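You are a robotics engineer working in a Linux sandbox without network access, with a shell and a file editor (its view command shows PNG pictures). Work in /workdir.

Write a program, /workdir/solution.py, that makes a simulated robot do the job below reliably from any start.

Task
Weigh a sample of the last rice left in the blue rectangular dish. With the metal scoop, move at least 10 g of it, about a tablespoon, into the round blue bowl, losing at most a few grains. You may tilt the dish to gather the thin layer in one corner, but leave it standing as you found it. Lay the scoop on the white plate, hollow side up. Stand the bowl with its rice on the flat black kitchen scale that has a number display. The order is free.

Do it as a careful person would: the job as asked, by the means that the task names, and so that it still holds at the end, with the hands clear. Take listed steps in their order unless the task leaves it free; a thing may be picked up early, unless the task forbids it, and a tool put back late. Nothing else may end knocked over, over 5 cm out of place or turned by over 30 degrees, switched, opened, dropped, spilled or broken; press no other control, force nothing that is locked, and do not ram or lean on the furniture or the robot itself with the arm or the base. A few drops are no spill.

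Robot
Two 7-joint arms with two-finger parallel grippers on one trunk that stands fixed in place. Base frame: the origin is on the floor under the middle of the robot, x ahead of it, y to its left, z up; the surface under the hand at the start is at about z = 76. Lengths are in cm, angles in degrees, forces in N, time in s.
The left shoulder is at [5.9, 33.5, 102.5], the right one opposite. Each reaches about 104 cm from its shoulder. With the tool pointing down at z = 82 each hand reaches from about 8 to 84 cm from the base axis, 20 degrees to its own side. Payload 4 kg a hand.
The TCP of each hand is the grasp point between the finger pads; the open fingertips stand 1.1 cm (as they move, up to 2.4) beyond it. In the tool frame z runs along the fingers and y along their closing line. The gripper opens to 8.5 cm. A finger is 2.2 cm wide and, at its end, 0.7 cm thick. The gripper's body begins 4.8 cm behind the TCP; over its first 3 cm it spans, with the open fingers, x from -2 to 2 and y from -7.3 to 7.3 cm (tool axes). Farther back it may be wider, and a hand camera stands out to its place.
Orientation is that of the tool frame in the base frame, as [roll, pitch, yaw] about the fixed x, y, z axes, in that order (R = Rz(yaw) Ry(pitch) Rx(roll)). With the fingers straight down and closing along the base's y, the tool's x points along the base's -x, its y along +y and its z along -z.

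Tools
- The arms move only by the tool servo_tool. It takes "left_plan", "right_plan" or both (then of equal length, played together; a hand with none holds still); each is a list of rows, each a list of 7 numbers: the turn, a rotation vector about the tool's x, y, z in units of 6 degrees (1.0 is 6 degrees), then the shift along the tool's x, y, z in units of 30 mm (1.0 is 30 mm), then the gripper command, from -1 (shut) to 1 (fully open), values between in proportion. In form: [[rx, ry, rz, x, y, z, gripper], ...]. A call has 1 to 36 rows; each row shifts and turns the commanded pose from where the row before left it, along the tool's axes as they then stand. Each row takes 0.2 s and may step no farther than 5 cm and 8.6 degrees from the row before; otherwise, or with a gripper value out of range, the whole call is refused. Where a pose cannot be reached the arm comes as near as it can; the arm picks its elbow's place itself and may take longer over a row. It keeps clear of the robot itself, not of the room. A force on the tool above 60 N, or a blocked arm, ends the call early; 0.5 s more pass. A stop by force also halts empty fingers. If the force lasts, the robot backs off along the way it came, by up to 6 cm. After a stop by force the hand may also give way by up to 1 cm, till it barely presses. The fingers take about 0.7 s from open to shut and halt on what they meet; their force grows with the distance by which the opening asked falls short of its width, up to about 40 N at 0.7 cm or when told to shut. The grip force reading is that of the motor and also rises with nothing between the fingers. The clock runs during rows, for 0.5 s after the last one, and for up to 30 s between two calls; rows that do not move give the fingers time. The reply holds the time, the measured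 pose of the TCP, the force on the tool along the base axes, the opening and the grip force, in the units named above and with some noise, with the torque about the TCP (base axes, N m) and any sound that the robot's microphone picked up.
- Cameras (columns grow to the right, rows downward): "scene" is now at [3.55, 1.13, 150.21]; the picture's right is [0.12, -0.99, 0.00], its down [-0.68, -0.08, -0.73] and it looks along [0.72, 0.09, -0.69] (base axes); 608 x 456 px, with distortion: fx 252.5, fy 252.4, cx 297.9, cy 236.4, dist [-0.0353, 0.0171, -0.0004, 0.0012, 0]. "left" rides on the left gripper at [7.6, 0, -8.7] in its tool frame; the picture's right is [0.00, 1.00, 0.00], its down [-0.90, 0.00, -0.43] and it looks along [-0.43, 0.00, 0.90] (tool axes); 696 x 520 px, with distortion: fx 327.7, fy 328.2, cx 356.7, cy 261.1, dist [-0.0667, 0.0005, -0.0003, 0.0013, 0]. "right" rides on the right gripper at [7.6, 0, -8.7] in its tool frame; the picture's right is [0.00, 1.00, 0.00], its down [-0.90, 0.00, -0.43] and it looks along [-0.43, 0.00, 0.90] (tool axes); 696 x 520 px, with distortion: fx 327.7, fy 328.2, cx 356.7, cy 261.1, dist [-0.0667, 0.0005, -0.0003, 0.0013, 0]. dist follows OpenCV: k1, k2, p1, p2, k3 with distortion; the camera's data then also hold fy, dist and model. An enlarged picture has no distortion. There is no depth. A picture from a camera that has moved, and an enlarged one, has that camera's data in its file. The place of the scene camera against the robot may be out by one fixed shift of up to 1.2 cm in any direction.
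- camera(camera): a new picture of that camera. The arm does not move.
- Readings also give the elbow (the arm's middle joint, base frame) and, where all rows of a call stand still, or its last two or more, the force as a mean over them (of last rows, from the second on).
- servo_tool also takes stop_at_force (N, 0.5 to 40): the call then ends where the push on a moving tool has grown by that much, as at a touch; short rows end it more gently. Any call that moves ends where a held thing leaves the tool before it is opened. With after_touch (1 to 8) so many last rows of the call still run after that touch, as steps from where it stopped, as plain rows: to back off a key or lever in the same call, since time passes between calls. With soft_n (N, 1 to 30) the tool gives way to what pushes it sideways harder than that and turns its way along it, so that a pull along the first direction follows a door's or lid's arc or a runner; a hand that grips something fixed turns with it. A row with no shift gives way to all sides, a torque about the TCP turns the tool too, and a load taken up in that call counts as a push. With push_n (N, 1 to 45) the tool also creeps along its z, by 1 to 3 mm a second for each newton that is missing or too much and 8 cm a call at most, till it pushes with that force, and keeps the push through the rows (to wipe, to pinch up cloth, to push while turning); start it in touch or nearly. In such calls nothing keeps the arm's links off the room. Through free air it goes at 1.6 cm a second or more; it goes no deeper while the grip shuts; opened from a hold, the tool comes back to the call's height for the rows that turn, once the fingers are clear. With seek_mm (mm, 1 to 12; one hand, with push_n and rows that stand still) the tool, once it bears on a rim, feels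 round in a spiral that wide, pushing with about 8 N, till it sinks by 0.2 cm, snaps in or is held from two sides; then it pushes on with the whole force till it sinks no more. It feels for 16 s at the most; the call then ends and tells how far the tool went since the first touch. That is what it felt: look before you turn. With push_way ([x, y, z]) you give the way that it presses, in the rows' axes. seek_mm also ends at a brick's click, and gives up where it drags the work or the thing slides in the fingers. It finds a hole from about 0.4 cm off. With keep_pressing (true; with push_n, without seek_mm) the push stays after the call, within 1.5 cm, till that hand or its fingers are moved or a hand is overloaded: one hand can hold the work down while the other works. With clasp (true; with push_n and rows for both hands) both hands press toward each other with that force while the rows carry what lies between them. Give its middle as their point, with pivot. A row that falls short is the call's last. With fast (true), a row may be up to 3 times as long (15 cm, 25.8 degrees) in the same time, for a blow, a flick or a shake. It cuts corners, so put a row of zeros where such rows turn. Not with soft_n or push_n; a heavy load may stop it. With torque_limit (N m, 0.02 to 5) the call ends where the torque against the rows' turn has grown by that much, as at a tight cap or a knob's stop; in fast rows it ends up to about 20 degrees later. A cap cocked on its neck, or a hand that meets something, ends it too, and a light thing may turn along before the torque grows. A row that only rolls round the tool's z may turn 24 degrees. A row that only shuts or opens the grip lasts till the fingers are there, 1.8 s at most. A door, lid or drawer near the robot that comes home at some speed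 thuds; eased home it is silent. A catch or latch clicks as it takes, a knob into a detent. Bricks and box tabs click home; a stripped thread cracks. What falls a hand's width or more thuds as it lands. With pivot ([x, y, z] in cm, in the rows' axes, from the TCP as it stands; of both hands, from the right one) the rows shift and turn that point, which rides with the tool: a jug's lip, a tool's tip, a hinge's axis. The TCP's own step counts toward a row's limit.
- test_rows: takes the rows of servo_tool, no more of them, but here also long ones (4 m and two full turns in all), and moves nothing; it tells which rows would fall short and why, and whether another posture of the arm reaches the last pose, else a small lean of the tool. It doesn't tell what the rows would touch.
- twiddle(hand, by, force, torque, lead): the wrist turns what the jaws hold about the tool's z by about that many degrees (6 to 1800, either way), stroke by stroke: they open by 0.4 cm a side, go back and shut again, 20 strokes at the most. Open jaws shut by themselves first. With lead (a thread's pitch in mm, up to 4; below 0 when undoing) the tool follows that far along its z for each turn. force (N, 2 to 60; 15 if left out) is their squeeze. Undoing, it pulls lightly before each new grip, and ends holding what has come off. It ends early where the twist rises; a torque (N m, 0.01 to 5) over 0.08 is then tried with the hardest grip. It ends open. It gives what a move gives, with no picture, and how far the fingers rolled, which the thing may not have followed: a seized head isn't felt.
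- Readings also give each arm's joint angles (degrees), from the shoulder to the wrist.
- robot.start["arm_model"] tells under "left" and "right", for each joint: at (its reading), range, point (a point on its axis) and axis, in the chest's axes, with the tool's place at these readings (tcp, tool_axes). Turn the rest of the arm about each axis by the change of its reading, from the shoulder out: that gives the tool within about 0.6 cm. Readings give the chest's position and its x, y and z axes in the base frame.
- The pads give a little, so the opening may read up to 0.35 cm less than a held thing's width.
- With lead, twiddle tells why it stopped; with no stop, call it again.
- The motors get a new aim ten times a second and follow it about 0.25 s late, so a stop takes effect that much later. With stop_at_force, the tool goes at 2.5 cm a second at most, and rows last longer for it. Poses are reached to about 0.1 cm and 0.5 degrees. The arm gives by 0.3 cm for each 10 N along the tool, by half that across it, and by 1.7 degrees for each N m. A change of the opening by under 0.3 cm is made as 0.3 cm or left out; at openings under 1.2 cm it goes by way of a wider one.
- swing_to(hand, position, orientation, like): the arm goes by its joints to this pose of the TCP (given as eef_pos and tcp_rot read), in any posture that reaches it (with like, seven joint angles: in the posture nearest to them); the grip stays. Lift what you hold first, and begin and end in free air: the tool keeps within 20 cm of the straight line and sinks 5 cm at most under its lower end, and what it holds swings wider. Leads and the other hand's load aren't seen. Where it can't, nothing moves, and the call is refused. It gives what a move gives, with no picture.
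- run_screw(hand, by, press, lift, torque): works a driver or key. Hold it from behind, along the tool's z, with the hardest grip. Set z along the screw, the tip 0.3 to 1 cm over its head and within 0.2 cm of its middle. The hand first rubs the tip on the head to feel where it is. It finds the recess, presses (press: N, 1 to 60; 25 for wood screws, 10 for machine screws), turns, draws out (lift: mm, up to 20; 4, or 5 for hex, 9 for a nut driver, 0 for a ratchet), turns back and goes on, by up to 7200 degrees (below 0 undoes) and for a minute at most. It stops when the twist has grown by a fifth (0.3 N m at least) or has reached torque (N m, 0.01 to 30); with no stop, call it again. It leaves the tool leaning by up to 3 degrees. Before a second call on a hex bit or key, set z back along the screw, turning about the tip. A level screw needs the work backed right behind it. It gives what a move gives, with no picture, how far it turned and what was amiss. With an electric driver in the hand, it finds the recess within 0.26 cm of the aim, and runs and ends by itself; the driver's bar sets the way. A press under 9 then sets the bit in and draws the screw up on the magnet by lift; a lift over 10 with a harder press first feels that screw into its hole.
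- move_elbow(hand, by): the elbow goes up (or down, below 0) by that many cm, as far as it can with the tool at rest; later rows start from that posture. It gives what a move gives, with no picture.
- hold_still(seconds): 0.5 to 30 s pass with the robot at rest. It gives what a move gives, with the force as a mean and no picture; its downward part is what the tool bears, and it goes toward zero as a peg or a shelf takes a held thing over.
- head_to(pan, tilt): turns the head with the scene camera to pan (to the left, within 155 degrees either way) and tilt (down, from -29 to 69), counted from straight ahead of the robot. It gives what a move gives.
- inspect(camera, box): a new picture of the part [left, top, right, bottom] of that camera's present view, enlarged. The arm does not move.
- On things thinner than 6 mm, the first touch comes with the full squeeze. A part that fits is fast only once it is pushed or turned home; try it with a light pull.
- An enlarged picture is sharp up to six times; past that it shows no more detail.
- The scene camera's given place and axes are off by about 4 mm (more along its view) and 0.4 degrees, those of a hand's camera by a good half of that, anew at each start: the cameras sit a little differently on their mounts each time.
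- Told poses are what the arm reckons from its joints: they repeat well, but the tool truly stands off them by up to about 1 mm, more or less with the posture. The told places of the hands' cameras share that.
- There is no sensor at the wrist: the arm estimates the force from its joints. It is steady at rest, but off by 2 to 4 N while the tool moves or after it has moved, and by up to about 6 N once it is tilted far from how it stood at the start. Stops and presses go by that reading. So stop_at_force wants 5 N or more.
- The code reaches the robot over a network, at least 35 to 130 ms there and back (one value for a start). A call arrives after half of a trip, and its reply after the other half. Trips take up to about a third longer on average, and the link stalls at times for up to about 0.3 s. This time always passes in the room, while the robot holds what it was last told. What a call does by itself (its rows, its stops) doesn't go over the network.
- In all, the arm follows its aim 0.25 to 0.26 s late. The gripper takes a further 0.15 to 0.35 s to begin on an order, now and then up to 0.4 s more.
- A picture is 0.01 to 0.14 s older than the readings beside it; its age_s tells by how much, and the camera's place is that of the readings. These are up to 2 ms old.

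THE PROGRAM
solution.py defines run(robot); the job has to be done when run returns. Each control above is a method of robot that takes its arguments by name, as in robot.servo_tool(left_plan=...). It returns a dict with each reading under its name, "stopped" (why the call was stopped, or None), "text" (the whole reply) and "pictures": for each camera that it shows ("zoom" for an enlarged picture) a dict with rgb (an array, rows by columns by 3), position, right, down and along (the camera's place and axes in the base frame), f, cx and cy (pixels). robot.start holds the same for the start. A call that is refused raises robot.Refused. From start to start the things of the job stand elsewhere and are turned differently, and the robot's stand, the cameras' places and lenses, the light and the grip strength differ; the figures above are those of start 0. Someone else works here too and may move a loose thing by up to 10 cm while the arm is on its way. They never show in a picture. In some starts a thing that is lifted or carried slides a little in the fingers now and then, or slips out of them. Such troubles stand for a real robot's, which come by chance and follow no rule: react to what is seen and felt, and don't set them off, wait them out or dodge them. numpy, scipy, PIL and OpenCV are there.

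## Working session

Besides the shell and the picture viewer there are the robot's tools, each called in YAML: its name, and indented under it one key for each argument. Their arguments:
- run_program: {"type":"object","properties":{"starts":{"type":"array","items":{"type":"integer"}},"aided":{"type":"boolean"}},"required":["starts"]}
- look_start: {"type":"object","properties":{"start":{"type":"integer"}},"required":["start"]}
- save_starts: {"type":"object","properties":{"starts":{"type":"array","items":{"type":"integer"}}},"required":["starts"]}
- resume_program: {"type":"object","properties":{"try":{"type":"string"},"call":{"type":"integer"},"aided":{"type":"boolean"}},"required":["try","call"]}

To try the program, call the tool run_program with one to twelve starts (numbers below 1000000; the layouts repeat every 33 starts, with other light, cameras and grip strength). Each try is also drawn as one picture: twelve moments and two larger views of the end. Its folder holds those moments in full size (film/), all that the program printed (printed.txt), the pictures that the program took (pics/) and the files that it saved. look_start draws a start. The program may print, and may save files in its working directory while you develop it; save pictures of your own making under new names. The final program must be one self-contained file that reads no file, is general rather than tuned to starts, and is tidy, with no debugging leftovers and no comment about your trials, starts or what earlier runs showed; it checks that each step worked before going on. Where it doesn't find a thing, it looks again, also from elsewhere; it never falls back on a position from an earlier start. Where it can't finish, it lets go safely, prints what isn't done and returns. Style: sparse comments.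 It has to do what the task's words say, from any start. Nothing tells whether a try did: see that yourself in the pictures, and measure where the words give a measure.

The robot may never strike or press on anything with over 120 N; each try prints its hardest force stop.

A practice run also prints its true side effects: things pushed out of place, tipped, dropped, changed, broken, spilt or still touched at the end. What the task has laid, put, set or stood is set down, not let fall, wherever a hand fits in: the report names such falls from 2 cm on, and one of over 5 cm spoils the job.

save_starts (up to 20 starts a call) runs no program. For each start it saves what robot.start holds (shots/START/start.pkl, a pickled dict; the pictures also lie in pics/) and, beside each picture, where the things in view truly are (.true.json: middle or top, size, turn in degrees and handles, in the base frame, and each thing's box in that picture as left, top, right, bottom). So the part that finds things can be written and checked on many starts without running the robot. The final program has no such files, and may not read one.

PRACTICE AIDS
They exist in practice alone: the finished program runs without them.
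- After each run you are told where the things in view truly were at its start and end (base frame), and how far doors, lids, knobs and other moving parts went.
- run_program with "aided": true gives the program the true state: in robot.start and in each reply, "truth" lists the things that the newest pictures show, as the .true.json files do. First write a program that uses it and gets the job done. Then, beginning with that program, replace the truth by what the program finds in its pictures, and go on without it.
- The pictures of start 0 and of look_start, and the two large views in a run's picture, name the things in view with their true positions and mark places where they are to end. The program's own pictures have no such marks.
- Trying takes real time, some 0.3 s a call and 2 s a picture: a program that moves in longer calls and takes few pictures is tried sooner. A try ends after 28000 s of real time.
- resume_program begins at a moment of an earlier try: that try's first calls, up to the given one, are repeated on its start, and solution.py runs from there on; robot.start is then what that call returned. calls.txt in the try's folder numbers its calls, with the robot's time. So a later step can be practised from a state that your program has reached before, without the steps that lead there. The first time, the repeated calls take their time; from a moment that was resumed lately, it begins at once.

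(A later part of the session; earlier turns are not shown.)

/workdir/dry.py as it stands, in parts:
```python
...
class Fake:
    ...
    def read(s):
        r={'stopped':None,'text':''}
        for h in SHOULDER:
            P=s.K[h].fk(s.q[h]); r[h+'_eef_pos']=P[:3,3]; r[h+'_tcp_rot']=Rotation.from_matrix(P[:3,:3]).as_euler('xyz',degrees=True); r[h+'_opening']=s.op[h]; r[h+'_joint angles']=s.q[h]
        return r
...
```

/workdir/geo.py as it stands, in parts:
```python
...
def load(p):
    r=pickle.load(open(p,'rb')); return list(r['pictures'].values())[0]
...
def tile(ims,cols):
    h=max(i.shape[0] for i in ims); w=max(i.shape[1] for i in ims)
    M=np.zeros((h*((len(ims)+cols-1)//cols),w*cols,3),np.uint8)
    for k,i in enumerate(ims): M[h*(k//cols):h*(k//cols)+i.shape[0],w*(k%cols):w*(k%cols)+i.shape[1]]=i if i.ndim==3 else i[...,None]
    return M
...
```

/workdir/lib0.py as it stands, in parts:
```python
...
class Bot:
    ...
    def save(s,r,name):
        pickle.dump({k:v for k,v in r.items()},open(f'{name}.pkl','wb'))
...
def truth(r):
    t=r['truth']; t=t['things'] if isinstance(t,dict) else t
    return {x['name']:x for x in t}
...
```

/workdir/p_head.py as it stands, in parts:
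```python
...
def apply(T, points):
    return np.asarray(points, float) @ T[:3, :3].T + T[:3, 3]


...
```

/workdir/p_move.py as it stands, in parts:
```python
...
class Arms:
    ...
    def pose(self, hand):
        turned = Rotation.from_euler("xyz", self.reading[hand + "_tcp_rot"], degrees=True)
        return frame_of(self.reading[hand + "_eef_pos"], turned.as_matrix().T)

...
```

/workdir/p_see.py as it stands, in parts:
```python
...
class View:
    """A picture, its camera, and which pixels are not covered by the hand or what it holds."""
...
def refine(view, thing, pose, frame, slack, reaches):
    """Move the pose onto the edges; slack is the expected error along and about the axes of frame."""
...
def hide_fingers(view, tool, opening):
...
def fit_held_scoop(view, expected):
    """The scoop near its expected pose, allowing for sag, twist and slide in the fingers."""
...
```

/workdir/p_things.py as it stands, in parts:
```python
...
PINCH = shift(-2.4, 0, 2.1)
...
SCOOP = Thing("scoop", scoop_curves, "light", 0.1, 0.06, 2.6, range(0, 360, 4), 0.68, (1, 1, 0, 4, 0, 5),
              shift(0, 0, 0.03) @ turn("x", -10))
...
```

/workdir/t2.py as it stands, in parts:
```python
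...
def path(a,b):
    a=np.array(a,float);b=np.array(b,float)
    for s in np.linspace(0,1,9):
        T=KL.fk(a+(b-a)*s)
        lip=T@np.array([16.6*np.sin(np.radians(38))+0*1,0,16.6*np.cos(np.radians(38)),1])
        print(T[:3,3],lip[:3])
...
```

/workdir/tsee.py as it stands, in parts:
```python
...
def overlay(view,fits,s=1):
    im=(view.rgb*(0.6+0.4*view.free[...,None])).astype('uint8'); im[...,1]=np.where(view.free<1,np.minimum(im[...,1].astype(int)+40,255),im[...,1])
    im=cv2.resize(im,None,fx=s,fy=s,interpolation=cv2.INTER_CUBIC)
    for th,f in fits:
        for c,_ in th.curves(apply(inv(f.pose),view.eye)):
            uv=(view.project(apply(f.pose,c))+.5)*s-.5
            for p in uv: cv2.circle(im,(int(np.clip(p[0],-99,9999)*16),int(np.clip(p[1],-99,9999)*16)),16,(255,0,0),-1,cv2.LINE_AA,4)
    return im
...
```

View /workdir/v/a.png

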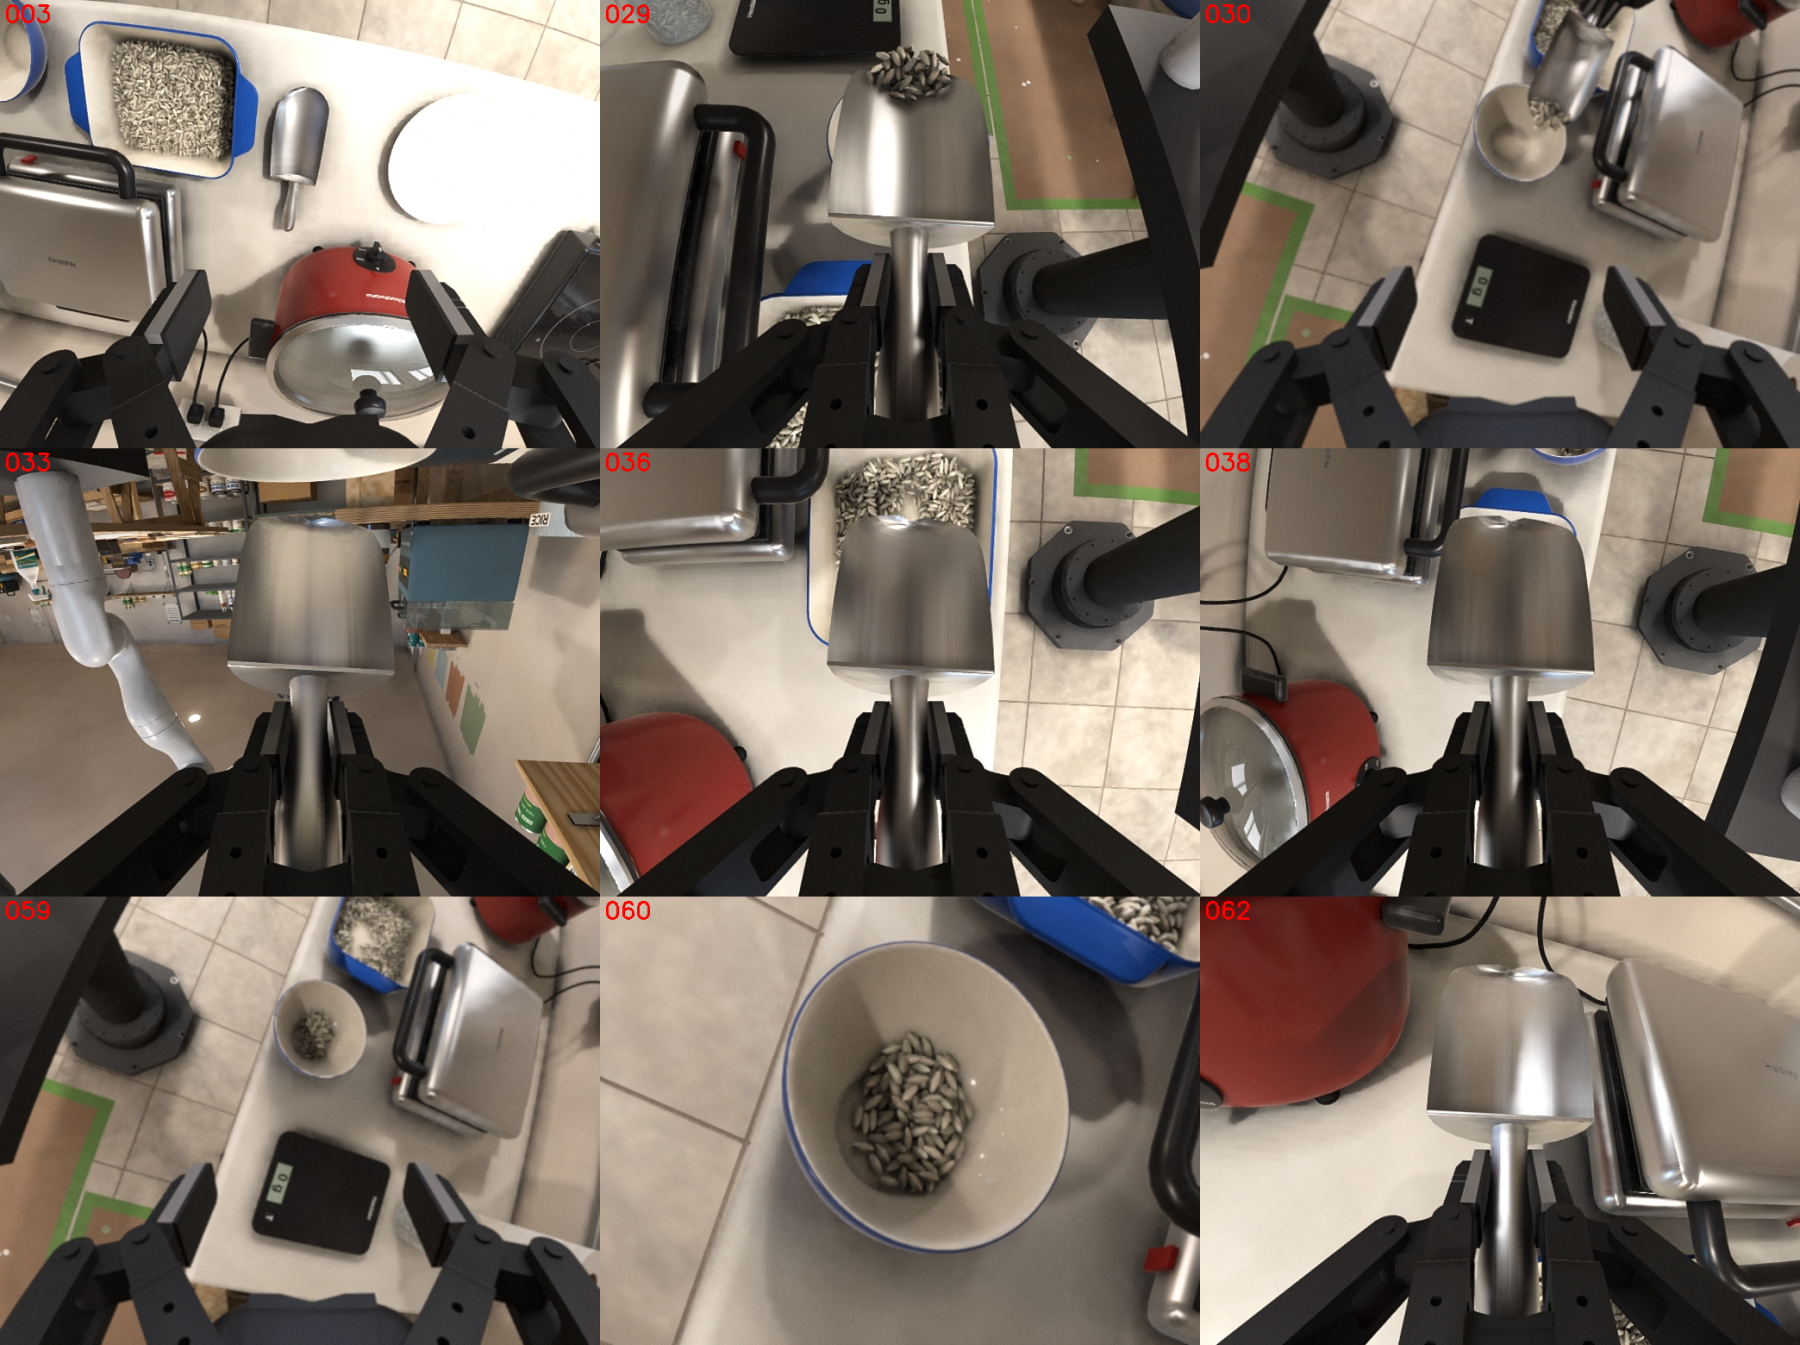

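```bash
cd /workdir && cat tsee.py thand.py data.py; ls runs/012_start7 | head -20; ls runs/012_start7/*.pkl | wc -l
```

```text
from data import shots, tile, save, cv2, np, pickle, load, truth, pose as rpose
import time,sys
exec(''.join(open(f'/workdir/p_{n}.py').read() for n in ('head','things','see')))
def overlay(view,fits,s=1):
    im=(view.rgb*(0.6+0.4*view.free[...,None])).astype('uint8'); im[...,1]=np.where(view.free<1,np.minimum(im[...,1].astype(int)+40,255),im[...,1])
    im=cv2.resize(im,None,fx=s,fy=s,interpolation=cv2.INTER_CUBIC)
    for th,f in fits:
        for c,_ in th.curves(apply(inv(f.pose),view.eye)):
            uv=(view.project(apply(f.pose,c))+.5)*s-.5
            for p in uv: cv2.circle(im,(int(np.clip(p[0],-99,9999)*16),int(np.clip(p[1],-99,9999)*16)),16,(255,0,0),-1,cv2.LINE_AA,4)
    return im
def true_pose(th,T):
    k={'dish':'oven dish','bowl':'cereal bowl','plate':'side plate','scale':'kitchen scale','scoop':'flour scoop','sandwich press handle':'sandwich press plate'}[th.name]
    if k not in T: return None
    t=T[k]; c=t['centre']
    if th is BAR: return standing(*t['handles'][0][:2])
    if th is SCOOP: return standing(c[0],c[1],t['yaw']+180)@shift(-2.25,-0.45,0)@SCOOP.rest
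    return standing(c[0],c[1],t['yaw']+(90 if th is SCALE else 0))
def err(th,f,P):
    if P is None: return np.array([np.nan]*3)
    a=wrap(yaw_of(f.pose)-yaw_of(P)); a=0 if len(th.yaws)==1 else wrap(2*a)/2 if th is DISH else a
    return np.r_[f.pose[:2,3]-P[:2,3],a]
if __name__=='__main__':
    ims=[]; tt={}
    for n,s,T in shots():
        out='%2d'%n
        for h,things in (('left',(PLATE,SCOOP)),('right',(DISH,BOWL,SCALE,BAR))):
            v=View(s['pictures'][h]); hide_fingers(v,rpose(s,h),8.5); fits=[]
            for th in things:
                t0=time.process_time(); f=find(v,th,(46,0 if h=='left' else -62),(80,75 if h=='left' else 22)); tt[th.name]=time.process_time()-t0; fits.append((th,f))
                e=err(th,f,true_pose(th,T)); out+=' | %s %.2f %.2f %5.1f %5.1f %4.0f%s'%(th.name[:3],f.score,f.seen,*e,'*' if norm(e[:2])>1.2 or abs(e[2])>5 else ' ')
            if n in eval(sys.argv[1]): ims.append(overlay(v,fits))
        print(out)
    print(tt); save('/workdir/v/a.png',tile(ims,3))
from tsee import *
import glob
S0=pickle.load(open('/workdir/shots/0/start.pkl','rb'))
def campose(p):
    T=np.eye(4); T[:3,:3]=np.c_[p['right'],p['down'],p['along']]; T[:3,3]=p['position']; return T
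MOUNT=inv(rpose(S0,'left'))@campose(S0['pictures']['left'])
from lib0 import G,mk,rot
R0=G(180,52); gp=np.array([57.75-2.4,22-0.05,78.12]); tcp=gp-R0[:,2]*0.8
TS=mk(rot('x',-10),[57.75,22-0.45,76.03]); TG=mk(R0,tcp); GRIP=inv(TG)@TS
if __name__=='__main__':
  ims=[]
  for f in [f'runs/005_start{n}/{k}.pkl' for n in (7,8,11) for k in ('shut','lifted','above','in','pushed','raised','over','poured')]+[f'runs/008_start7/{k}.pkl' for k in 'abcdefg']:
    try: r=pickle.load(open(f,'rb'))
    except FileNotFoundError: continue
    p=r['pictures']['left']; v=View(p); tool=campose(p)@inv(MOUNT); hide_fingers(v,tool,2.0)
    t0=time.process_time(); fit=fit_held_scoop(v,tool@GRIP); dt=time.process_time()-t0
    D=inv(tool@GRIP@PINCH)@fit.pose@PINCH; t=truth(r).get('flour scoop')
    c=apply(fit.pose@inv(SCOOP.rest),[[2.25,0.45,2.07],[-4.35,0.4,2.5]])
    print('%-28s %.2f %.2f'%(f[5:],fit.score,fit.seen),np.round(D[:3,3],2),np.round(Rotation.from_matrix(D[:3,:3]).as_rotvec(degrees=True),1),'err',np.round(c[0]-t['centre'],1) if t else '',np.round(c[1]-t['handles'][0],1) if t else '','%.2fs'%dt)
    ims.append(overlay(v,[(SCOOP,fit)])[20:470,200:510])
  save('v/a.png',tile(ims,7))
from geo import *
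def shots(ns=range(40)):
    for n in ns:
        s=pickle.load(open(f'/workdir/shots/{n}/start.pkl','rb')); T={}
        for c in ('scene','left','right'):
            t=json.load(open(f'/workdir/shots/{n}/pics/000_{c}.true.json')); t=t['things'] if isinstance(t,dict) else t
            T.update({x['name']:x for x in t})
        yield n,s,T
def local(pic,c,yaw,z,hx,hy,s):
    X,Y=np.meshgrid(np.arange(-hx,hx,1/s),np.arange(hy,-hy,-1/s)); R=rot('z',yaw)
    P=np.stack([X,Y,0*X],-1)@R.T+[c[0],c[1],z]; uv=proj(pic,P).astype('f')
    return cv2.remap(pic['rgb'].astype('f'),uv[...,0],uv[...,1],cv2.INTER_CUBIC,borderValue=(np.nan,)*3)
def grid(im,hx,hy,s,step=2):
    for x in range(-int(hx//step)*step,int(hx)+1,step):
        for y in range(-int(hy//step)*step,int(hy)+1,step):
            cv2.circle(im,(int((x+hx)*s),int((hy-y)*s)),1,(255,0,0),-1)
    return im
c002.pkl
c003.pkl
c005.pkl
c008.pkl
c011.pkl
c014.pkl
c016.pkl
c019.pkl
c021.pkl
c024.pkl
c026.pkl
c028.pkl
c031.pkl
c034.pkl
c036.pkl
c041.pkl
c044.pkl
c049.pkl
c053.pkl
c054.pkl
55
```

```bash
cd /workdir && cat > treg.py <<'EOF'
from tsee import *
import glob,re,os
np.set_printoptions(precision=1,suppress=True,linewidth=200)
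def campose(p):
    T=np.eye(4); T[:3,:3]=np.c_[p['right'],p['down'],p['along']]; T[:3,3]=p['position']; return T
def views(run,hand=None):
    d=glob.glob('/workdir/runs/%s_*'%run)[0]; st=pickle.load(open(d+'/start.pkl','rb')) if os.path.exists(d+'/start.pkl') else None
    st=st or pickle.load(open('/workdir/shots/%s/start.pkl'%d.split('start')[-1],'rb'))
    who={int(m[1]):m[2] for m in re.finditer(r'^#(\d+) (\S+) \{',open(d+'/printed.txt').read(),re.M)}
    for f in sorted(glob.glob(d+'/c[0-9][0-9][0-9].pkl')):
        r=pickle.load(open(f,'rb'))
        if 'pictures' not in r: continue
        h=list(r['pictures'])[0]
        if h not in('left','right') or hand and h!=hand: continue
        p=r['pictures'][h]; v=View(p); v.tool=campose(p)@inv(inv(rpose(st,h))@campose(st['pictures'][h])); v.op=r[h+'_opening']; hide_fingers(v,v.tool,v.op)
        v.n=int(f[-7:-4]); v.who=who.get(v.n,''); v.hand=h; v.T=truth(r) if r.get('truth') else {}
        yield v
def held_err(f,T):
    t=T.get('flour scoop')
    if not t: return np.zeros(6)
    c=apply(f.pose@inv(SCOOP.rest),[[2.25,0.45,2.07],[-4.35,0.4,2.5]]); return np.r_[c[0]-t['centre'],c[1]-t['handles'][0]]
EOF
cat > t1.py <<'EOF'
from treg import *
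ims=[]
for run in ('012','014','016'):
    grip=None
    for v in views(run,'left'):
        if not 1.85<v.op<2.3 or (run=='014' and 60<v.n<180): continue
        if grip is None:
            from thand import GRIP
            grip=inv(v.tool)@fit_held_scoop(v,v.tool@GRIP).pose; g0=grip
        exp=v.tool@grip
        same=refine(v,SCOOP,exp,exp@PINCH,[0.7,0.15,0.5,6,6,1.5],(5,3,2))
        f=fit_held_scoop(v,exp)
        def d(f):
            D=inv(v.tool@g0@PINCH)@f.pose@PINCH; return np.r_[D[:3,3],Rotation.from_matrix(D[:3,:3]).as_rotvec(degrees=True)]
        print(run,v.n,'same %.2f'%same.score,d(same),'%.1f'%norm(held_err(same,v.T)),'| best %.2f'%f.score,d(f),'%.1f'%norm(held_err(f,v.T)))
        grip=inv(v.tool)@(same.pose if same.score>f.score-0.06 else f.pose)
        if run=='016' and v.n in (27,29,33,62): ims+= [overlay(v,[(SCOOP,x)],2)[40:800,480:960] for x in (same,f)]
save('v/a.png',tile(ims,4))
EOF
python3 t1.py
```

```text
Traceback (most recent call last):
  File "/workdir/t1.py", line 5, in <module>
    for v in views(run,'left'):
             ~~~~~^^^^^^^^^^^^
  File "/workdir/treg.py", line 15, in views
    p=r['pictures'][h]; v=View(p); v.tool=campose(p)@inv(inv(rpose(st,h))@campose(st['pictures'][h])); v.op=r[h+'_opening']; hide_fingers(v,v.tool,v.op)
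                                                                                                            ~^^^^^^^^^^^^^^
KeyError: 'left_opening'
```

View /workdir/v/a.png

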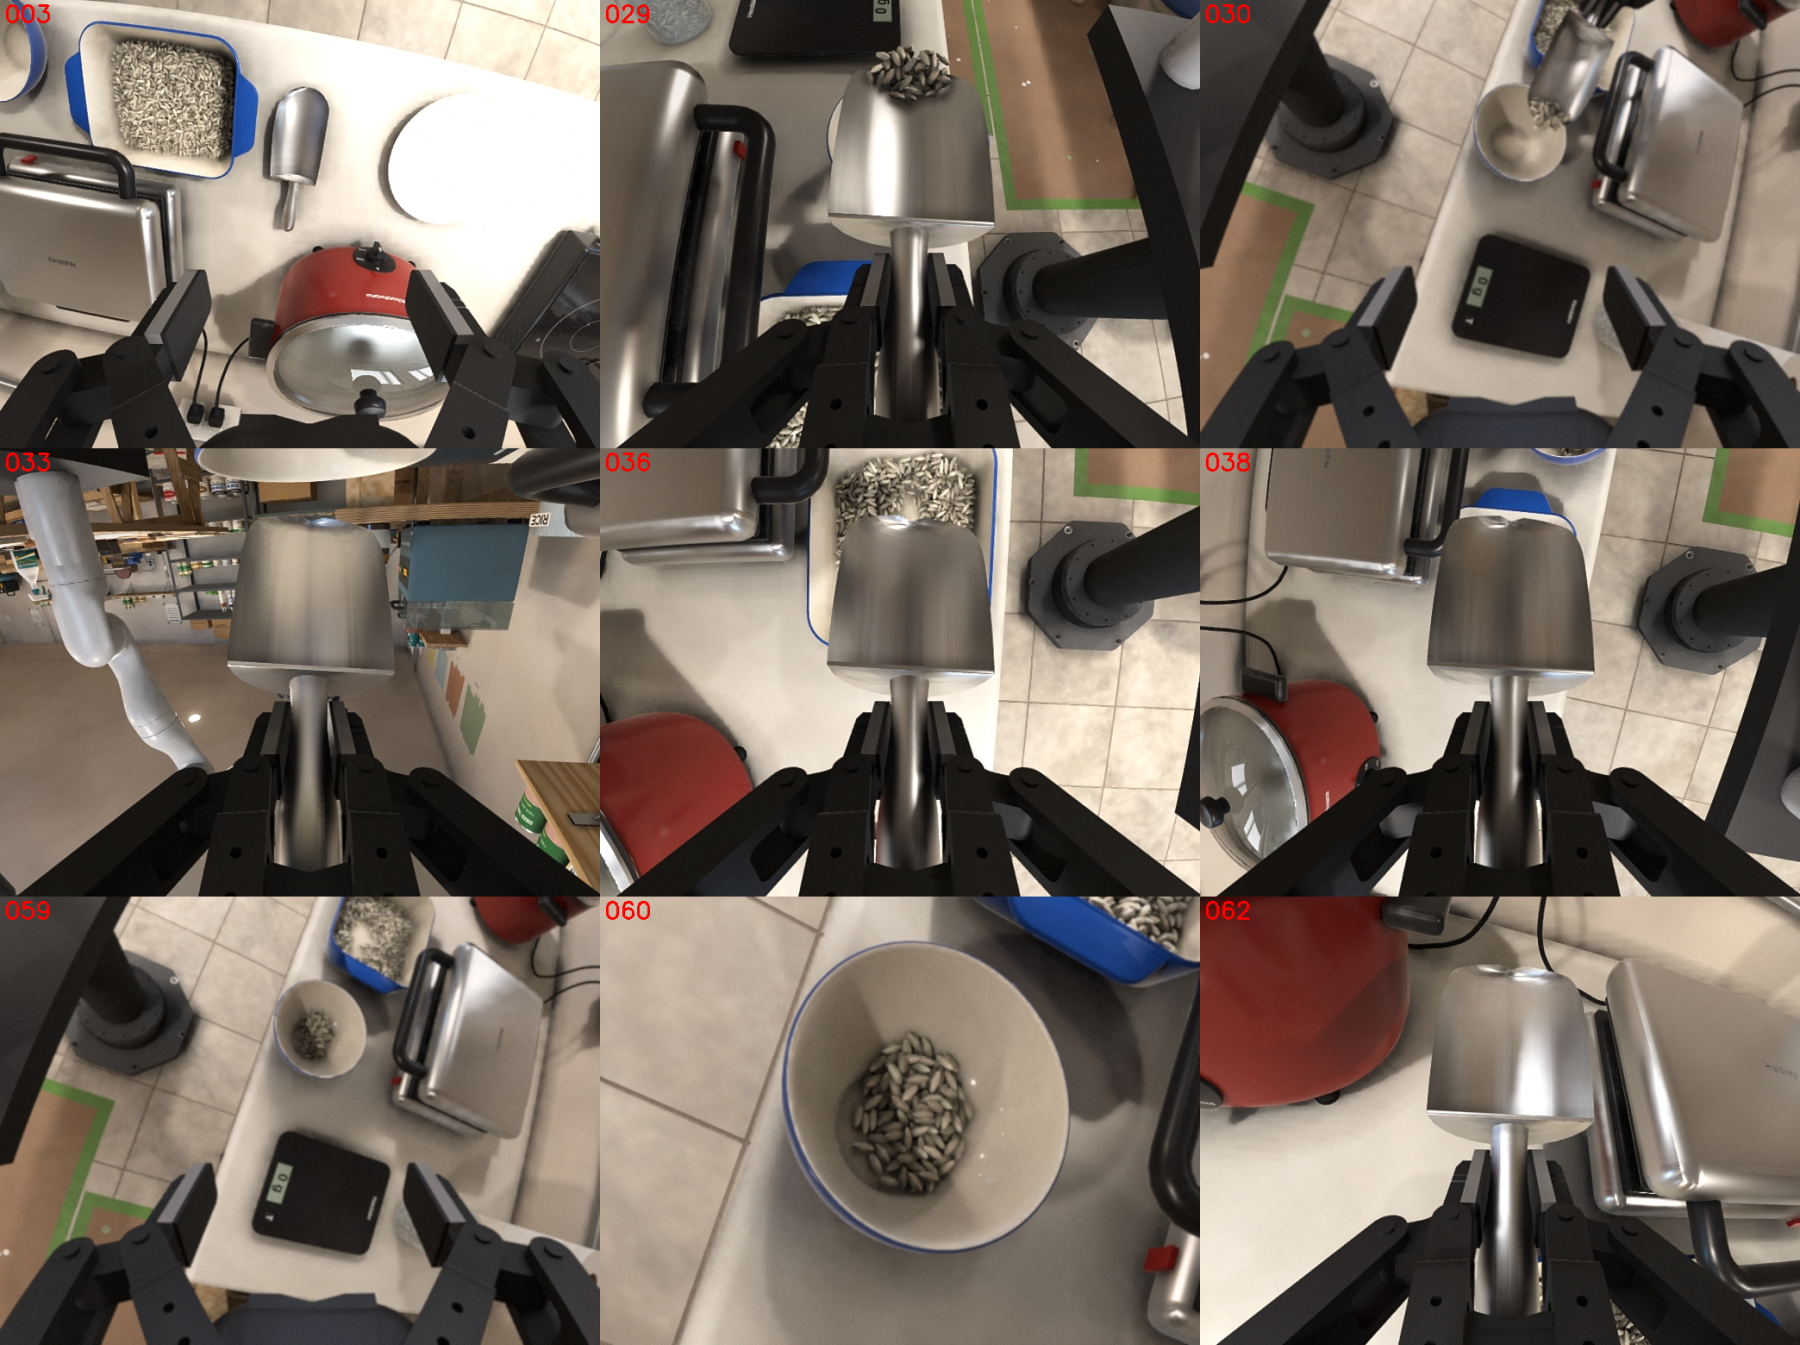

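```bash
cd /workdir && python3 - <<'EOF'
s=open('treg.py').read()
s=s.replace("""sorted(glob.glob(d+'/c[0-9][0-9][0-9].pkl')):
        r=pickle.load(open(f,'rb'))
        if 'pictures' not in r: continue
""","""sorted(glob.glob(d+'/[cs][0-9][0-9][0-9].pkl'),key=lambda f:f[-7:]):
        r=pickle.load(open(f,'rb'))
        if 'left_opening' in r: last=r
        if not r.get('pictures'): continue
""").replace("r[h+'_opening']","last[h+'_opening']").replace("    who={","    last=st; who={")
open('treg.py','w').write(s)
EOF
python3 t1.py
```

```text
012 8 same 0.89 [-0.  -0.   0.  -0.   0.   0.2] 0.3 | best 0.89 [ 0.  -0.  -0.   0.1 -0.   0.2] 0.3
012 11 same 0.75 [-0.1 -0.  -0.  -0.4 -0.4  0. ] 0.2 | best 0.80 [-0.2 -0.  -0.1 -0.3 -0.6  0. ] 0.3
012 14 same 0.77 [-0.1 -0.   0.  -0.1 -0.6  0.1] 0.3 | best 0.80 [-0.1 -0.1 -0.1 -3.3 -2.3  1.2] 0.4
012 16 same 0.74 [-0.1  0.  -0.  -0.  -0.7 -0. ] 0.3 | best 0.77 [-0.1 -0.  -0.1 -0.8 -1.1  0.5] 0.3
012 19 same 0.76 [-0.   0.  -0.   0.5 -0.6 -0.2] 0.4 | best 0.76 [-0.   0.  -0.1  0.7 -0.7 -0.1] 0.4
012 21 same 0.79 [-0.1 -0.  -0.2 -0.4 -1.6  0.1] 0.3 | best 0.82 [ 0.  -0.  -0.5  2.3 -3.7  0.3] 0.7
012 24 same 0.84 [-0.1 -0.  -0.1  0.4 -1.3  0.2] 0.4 | best 0.86 [-0.2 -0.2  0.2  2.4  0.   0.4] 0.5
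012 26 same 0.24 [ 0.1 -0.1 -0.5  0.6 -2.2  0.3] 1.3 | best 0.80 [-0.4  0.1 -0.7  7.1  9.9  0.4] 0.3
012 28 same 0.78 [-0.4  0.1 -0.6  6.1 10.1  0.6] 0.3 | best 0.79 [-0.4  0.1 -0.6  5.2 10.3  0.8] 0.3
012 31 same 0.79 [-0.3  0.1 -0.6  6.3 10.5  0.2] 0.5 | best 0.81 [-0.3  0.2 -0.6  6.5 10.4 -0.2] 0.5
012 36 same 0.83 [-0.3  0.2 -0.6  6.7 10.5 -0.1] 0.3 | best 0.84 [-0.4  0.1 -0.7  5.5 10.   0.4] 0.4
014 22 same 0.89 [ 0.  -0.  -0.   0.1 -0.2  0. ] 0.4 | best 0.89 [-0. -0.  0. -0.  0.  0.] 0.4
014 25 same 0.81 [ 0.  -0.  -0.1  0.4 -0.6  0.2] 0.4 | best 0.83 [-0.1 -0.  -0.2  0.2 -1.4  0.2] 0.2
014 29 same 0.78 [-0.  -0.1 -0.   0.6 -0.9  0.2] 0.4 | best 0.79 [-0.1 -0.1  0.   0.1 -1.1  0.7] 0.5
014 31 same 0.82 [ 0.  -0.  -0.   0.5 -1.2  0. ] 0.4 | best 0.82 [-0.   0.  -0.   0.6 -0.9 -0.2] 0.5
014 37 same 0.83 [ 0.  -0.  -0.   0.8 -1.2 -0. ] 0.4 | best 0.84 [-0.1 -0.  -0.2  0.  -2.   0. ] 0.2
014 43 same 0.81 [ 0.  -0.  -0.   1.  -1.1 -0.1] 0.4 | best 0.83 [-0.1 -0.  -0.2  0.6 -2.1 -0.1] 0.2
014 49 same 0.81 [ 0.  -0.  -0.1  1.4 -1.1 -0.2] 0.4 | best 0.83 [ 0.   0.  -0.   1.3 -0.9 -0.3] 0.4
014 55 same 0.82 [ 0.  -0.  -0.1  1.5 -1.1 -0.2] 0.5 | best 0.84 [ 0.   0.  -0.   1.6 -0.9 -0.3] 0.5
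014 183 same 0.82 [ 0.   0.  -0.1  3.4 -0.8 -0.3] 0.4 | best 0.82 [ 0.   0.  -0.2  3.3 -0.8 -0.4] 0.4
014 191 same 0.80 [ 0.   0.  -0.1  4.2 -0.4 -0.5] 0.4 | best 0.80 [-0.   0.  -0.1  4.5 -0.3 -0.6] 0.4
016 20 same 0.86 [-0.   0.  -0.   0.4 -0.2 -0.1] 0.3 | best 0.86 [-0.   0.  -0.   0.5 -0.2 -0.1] 0.3
016 23 same 0.78 [-0.   0.  -0.   0.1 -0.5 -0. ] 0.3 | best 0.84 [-0.1 -0.  -0.2 -0.1 -1.3  0.2] 0.2
016 27 same 0.74 [-0.1  0.  -0.1 -0.6 -1.1  0.2] 0.2 | best 0.78 [-0.1  0.  -0.2 -0.8 -1.9 -0. ] 0.1
016 29 same 0.69 [-0.  -0.  -0.1 -1.3 -1.   0.4] 0.3 | best 0.76 [ 0.4  0.2 -0.7 -9.2 -8.1 -2.8] 1.0
016 33 same 0.76 [ 0.5  0.2 -0.8 -8.1 -8.8 -2.7] 1.1 | best 0.75 [ 0.3  0.3 -0.5 -9.2 -5.3 -2.8] 0.7
016 36 same 0.68 [ 0.4  0.2 -0.7 -5.7 -9.1 -2.6] 1.0 | best 0.85 [-0.  -0.1 -0.1 -1.7 -1.8  0.9] 0.3
016 38 same 0.84 [-0.  -0.1 -0.1 -1.4 -1.4  1. ] 0.3 | best 0.86 [ 0.1 -0.1 -0.3 -5.3 -3.   1.1] 0.3
016 40 same 0.84 [ 0.  -0.1 -0.2 -1.8 -1.5  0.8] 0.2 | best 0.85 [ 0.1 -0.  -0.2 -1.3 -1.4  0.3] 0.2
016 42 same 0.86 [-0.  -0.1 -0.1 -1.4 -1.2  0.8] 0.3 | best 0.87 [-0.  -0.  -0.  -1.4 -0.9  1. ] 0.3
016 44 same 0.81 [-0.  -0.1 -0.1 -1.5 -1.   0.9] 0.3 | best 0.81 [-0.  -0.1 -0.1 -2.4 -1.1  1.2] 0.4
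016 46 same 0.81 [-0.1 -0.1 -0.1 -1.5 -1.1  1.1] 0.3 | best 0.82 [-0.1 -0.1  0.  -1.6 -0.6  1.3] 0.4
016 50 same 0.82 [ 0.  -0.  -0.  -1.3 -0.8  0.8] 0.3 | best 0.83 [ 0.   0.  -0.  -0.6 -0.7  0.1] 0.3
016 52 same 0.75 [ 0.   0.  -0.  -1.  -0.8  0.3] 0.3 | best 0.79 [ 0.   0.1 -0.  -0.8 -0.7 -0.2] 0.3
016 56 same 0.75 [ 0.   0.   0.  -0.9 -0.6  0.3] 0.3 | best 0.78 [-0.   0.   0.1 -0.9 -0.2  0.3] 0.4
016 62 same 0.73 [-0.   0.   0.  -0.6 -0.5  0.1] 0.3 | best 0.84 [-0.7 -0.3  1.2  3.2  3.1  0.9] 2.1
016 65 same 0.67 [-0.7 -0.3  1.2  2.1  3.2  1.1] 2.2 | best 0.87 [ 0.  -0.  -0.  -0.4 -0.6  0.8] 0.4
016 67 same 0.78 [ 0.  -0.  -0.1 -1.  -0.9  0.6] 0.3 | best 0.79 [ 0.  -0.  -0.1 -1.8 -1.   0.7] 0.3
016 69 same 0.80 [ 0.   0.  -0.1 -0.9 -0.8  0.3] 0.3 | best 0.84 [ 0.   0.   0.  -1.5 -0.1  0.3] 0.4
```

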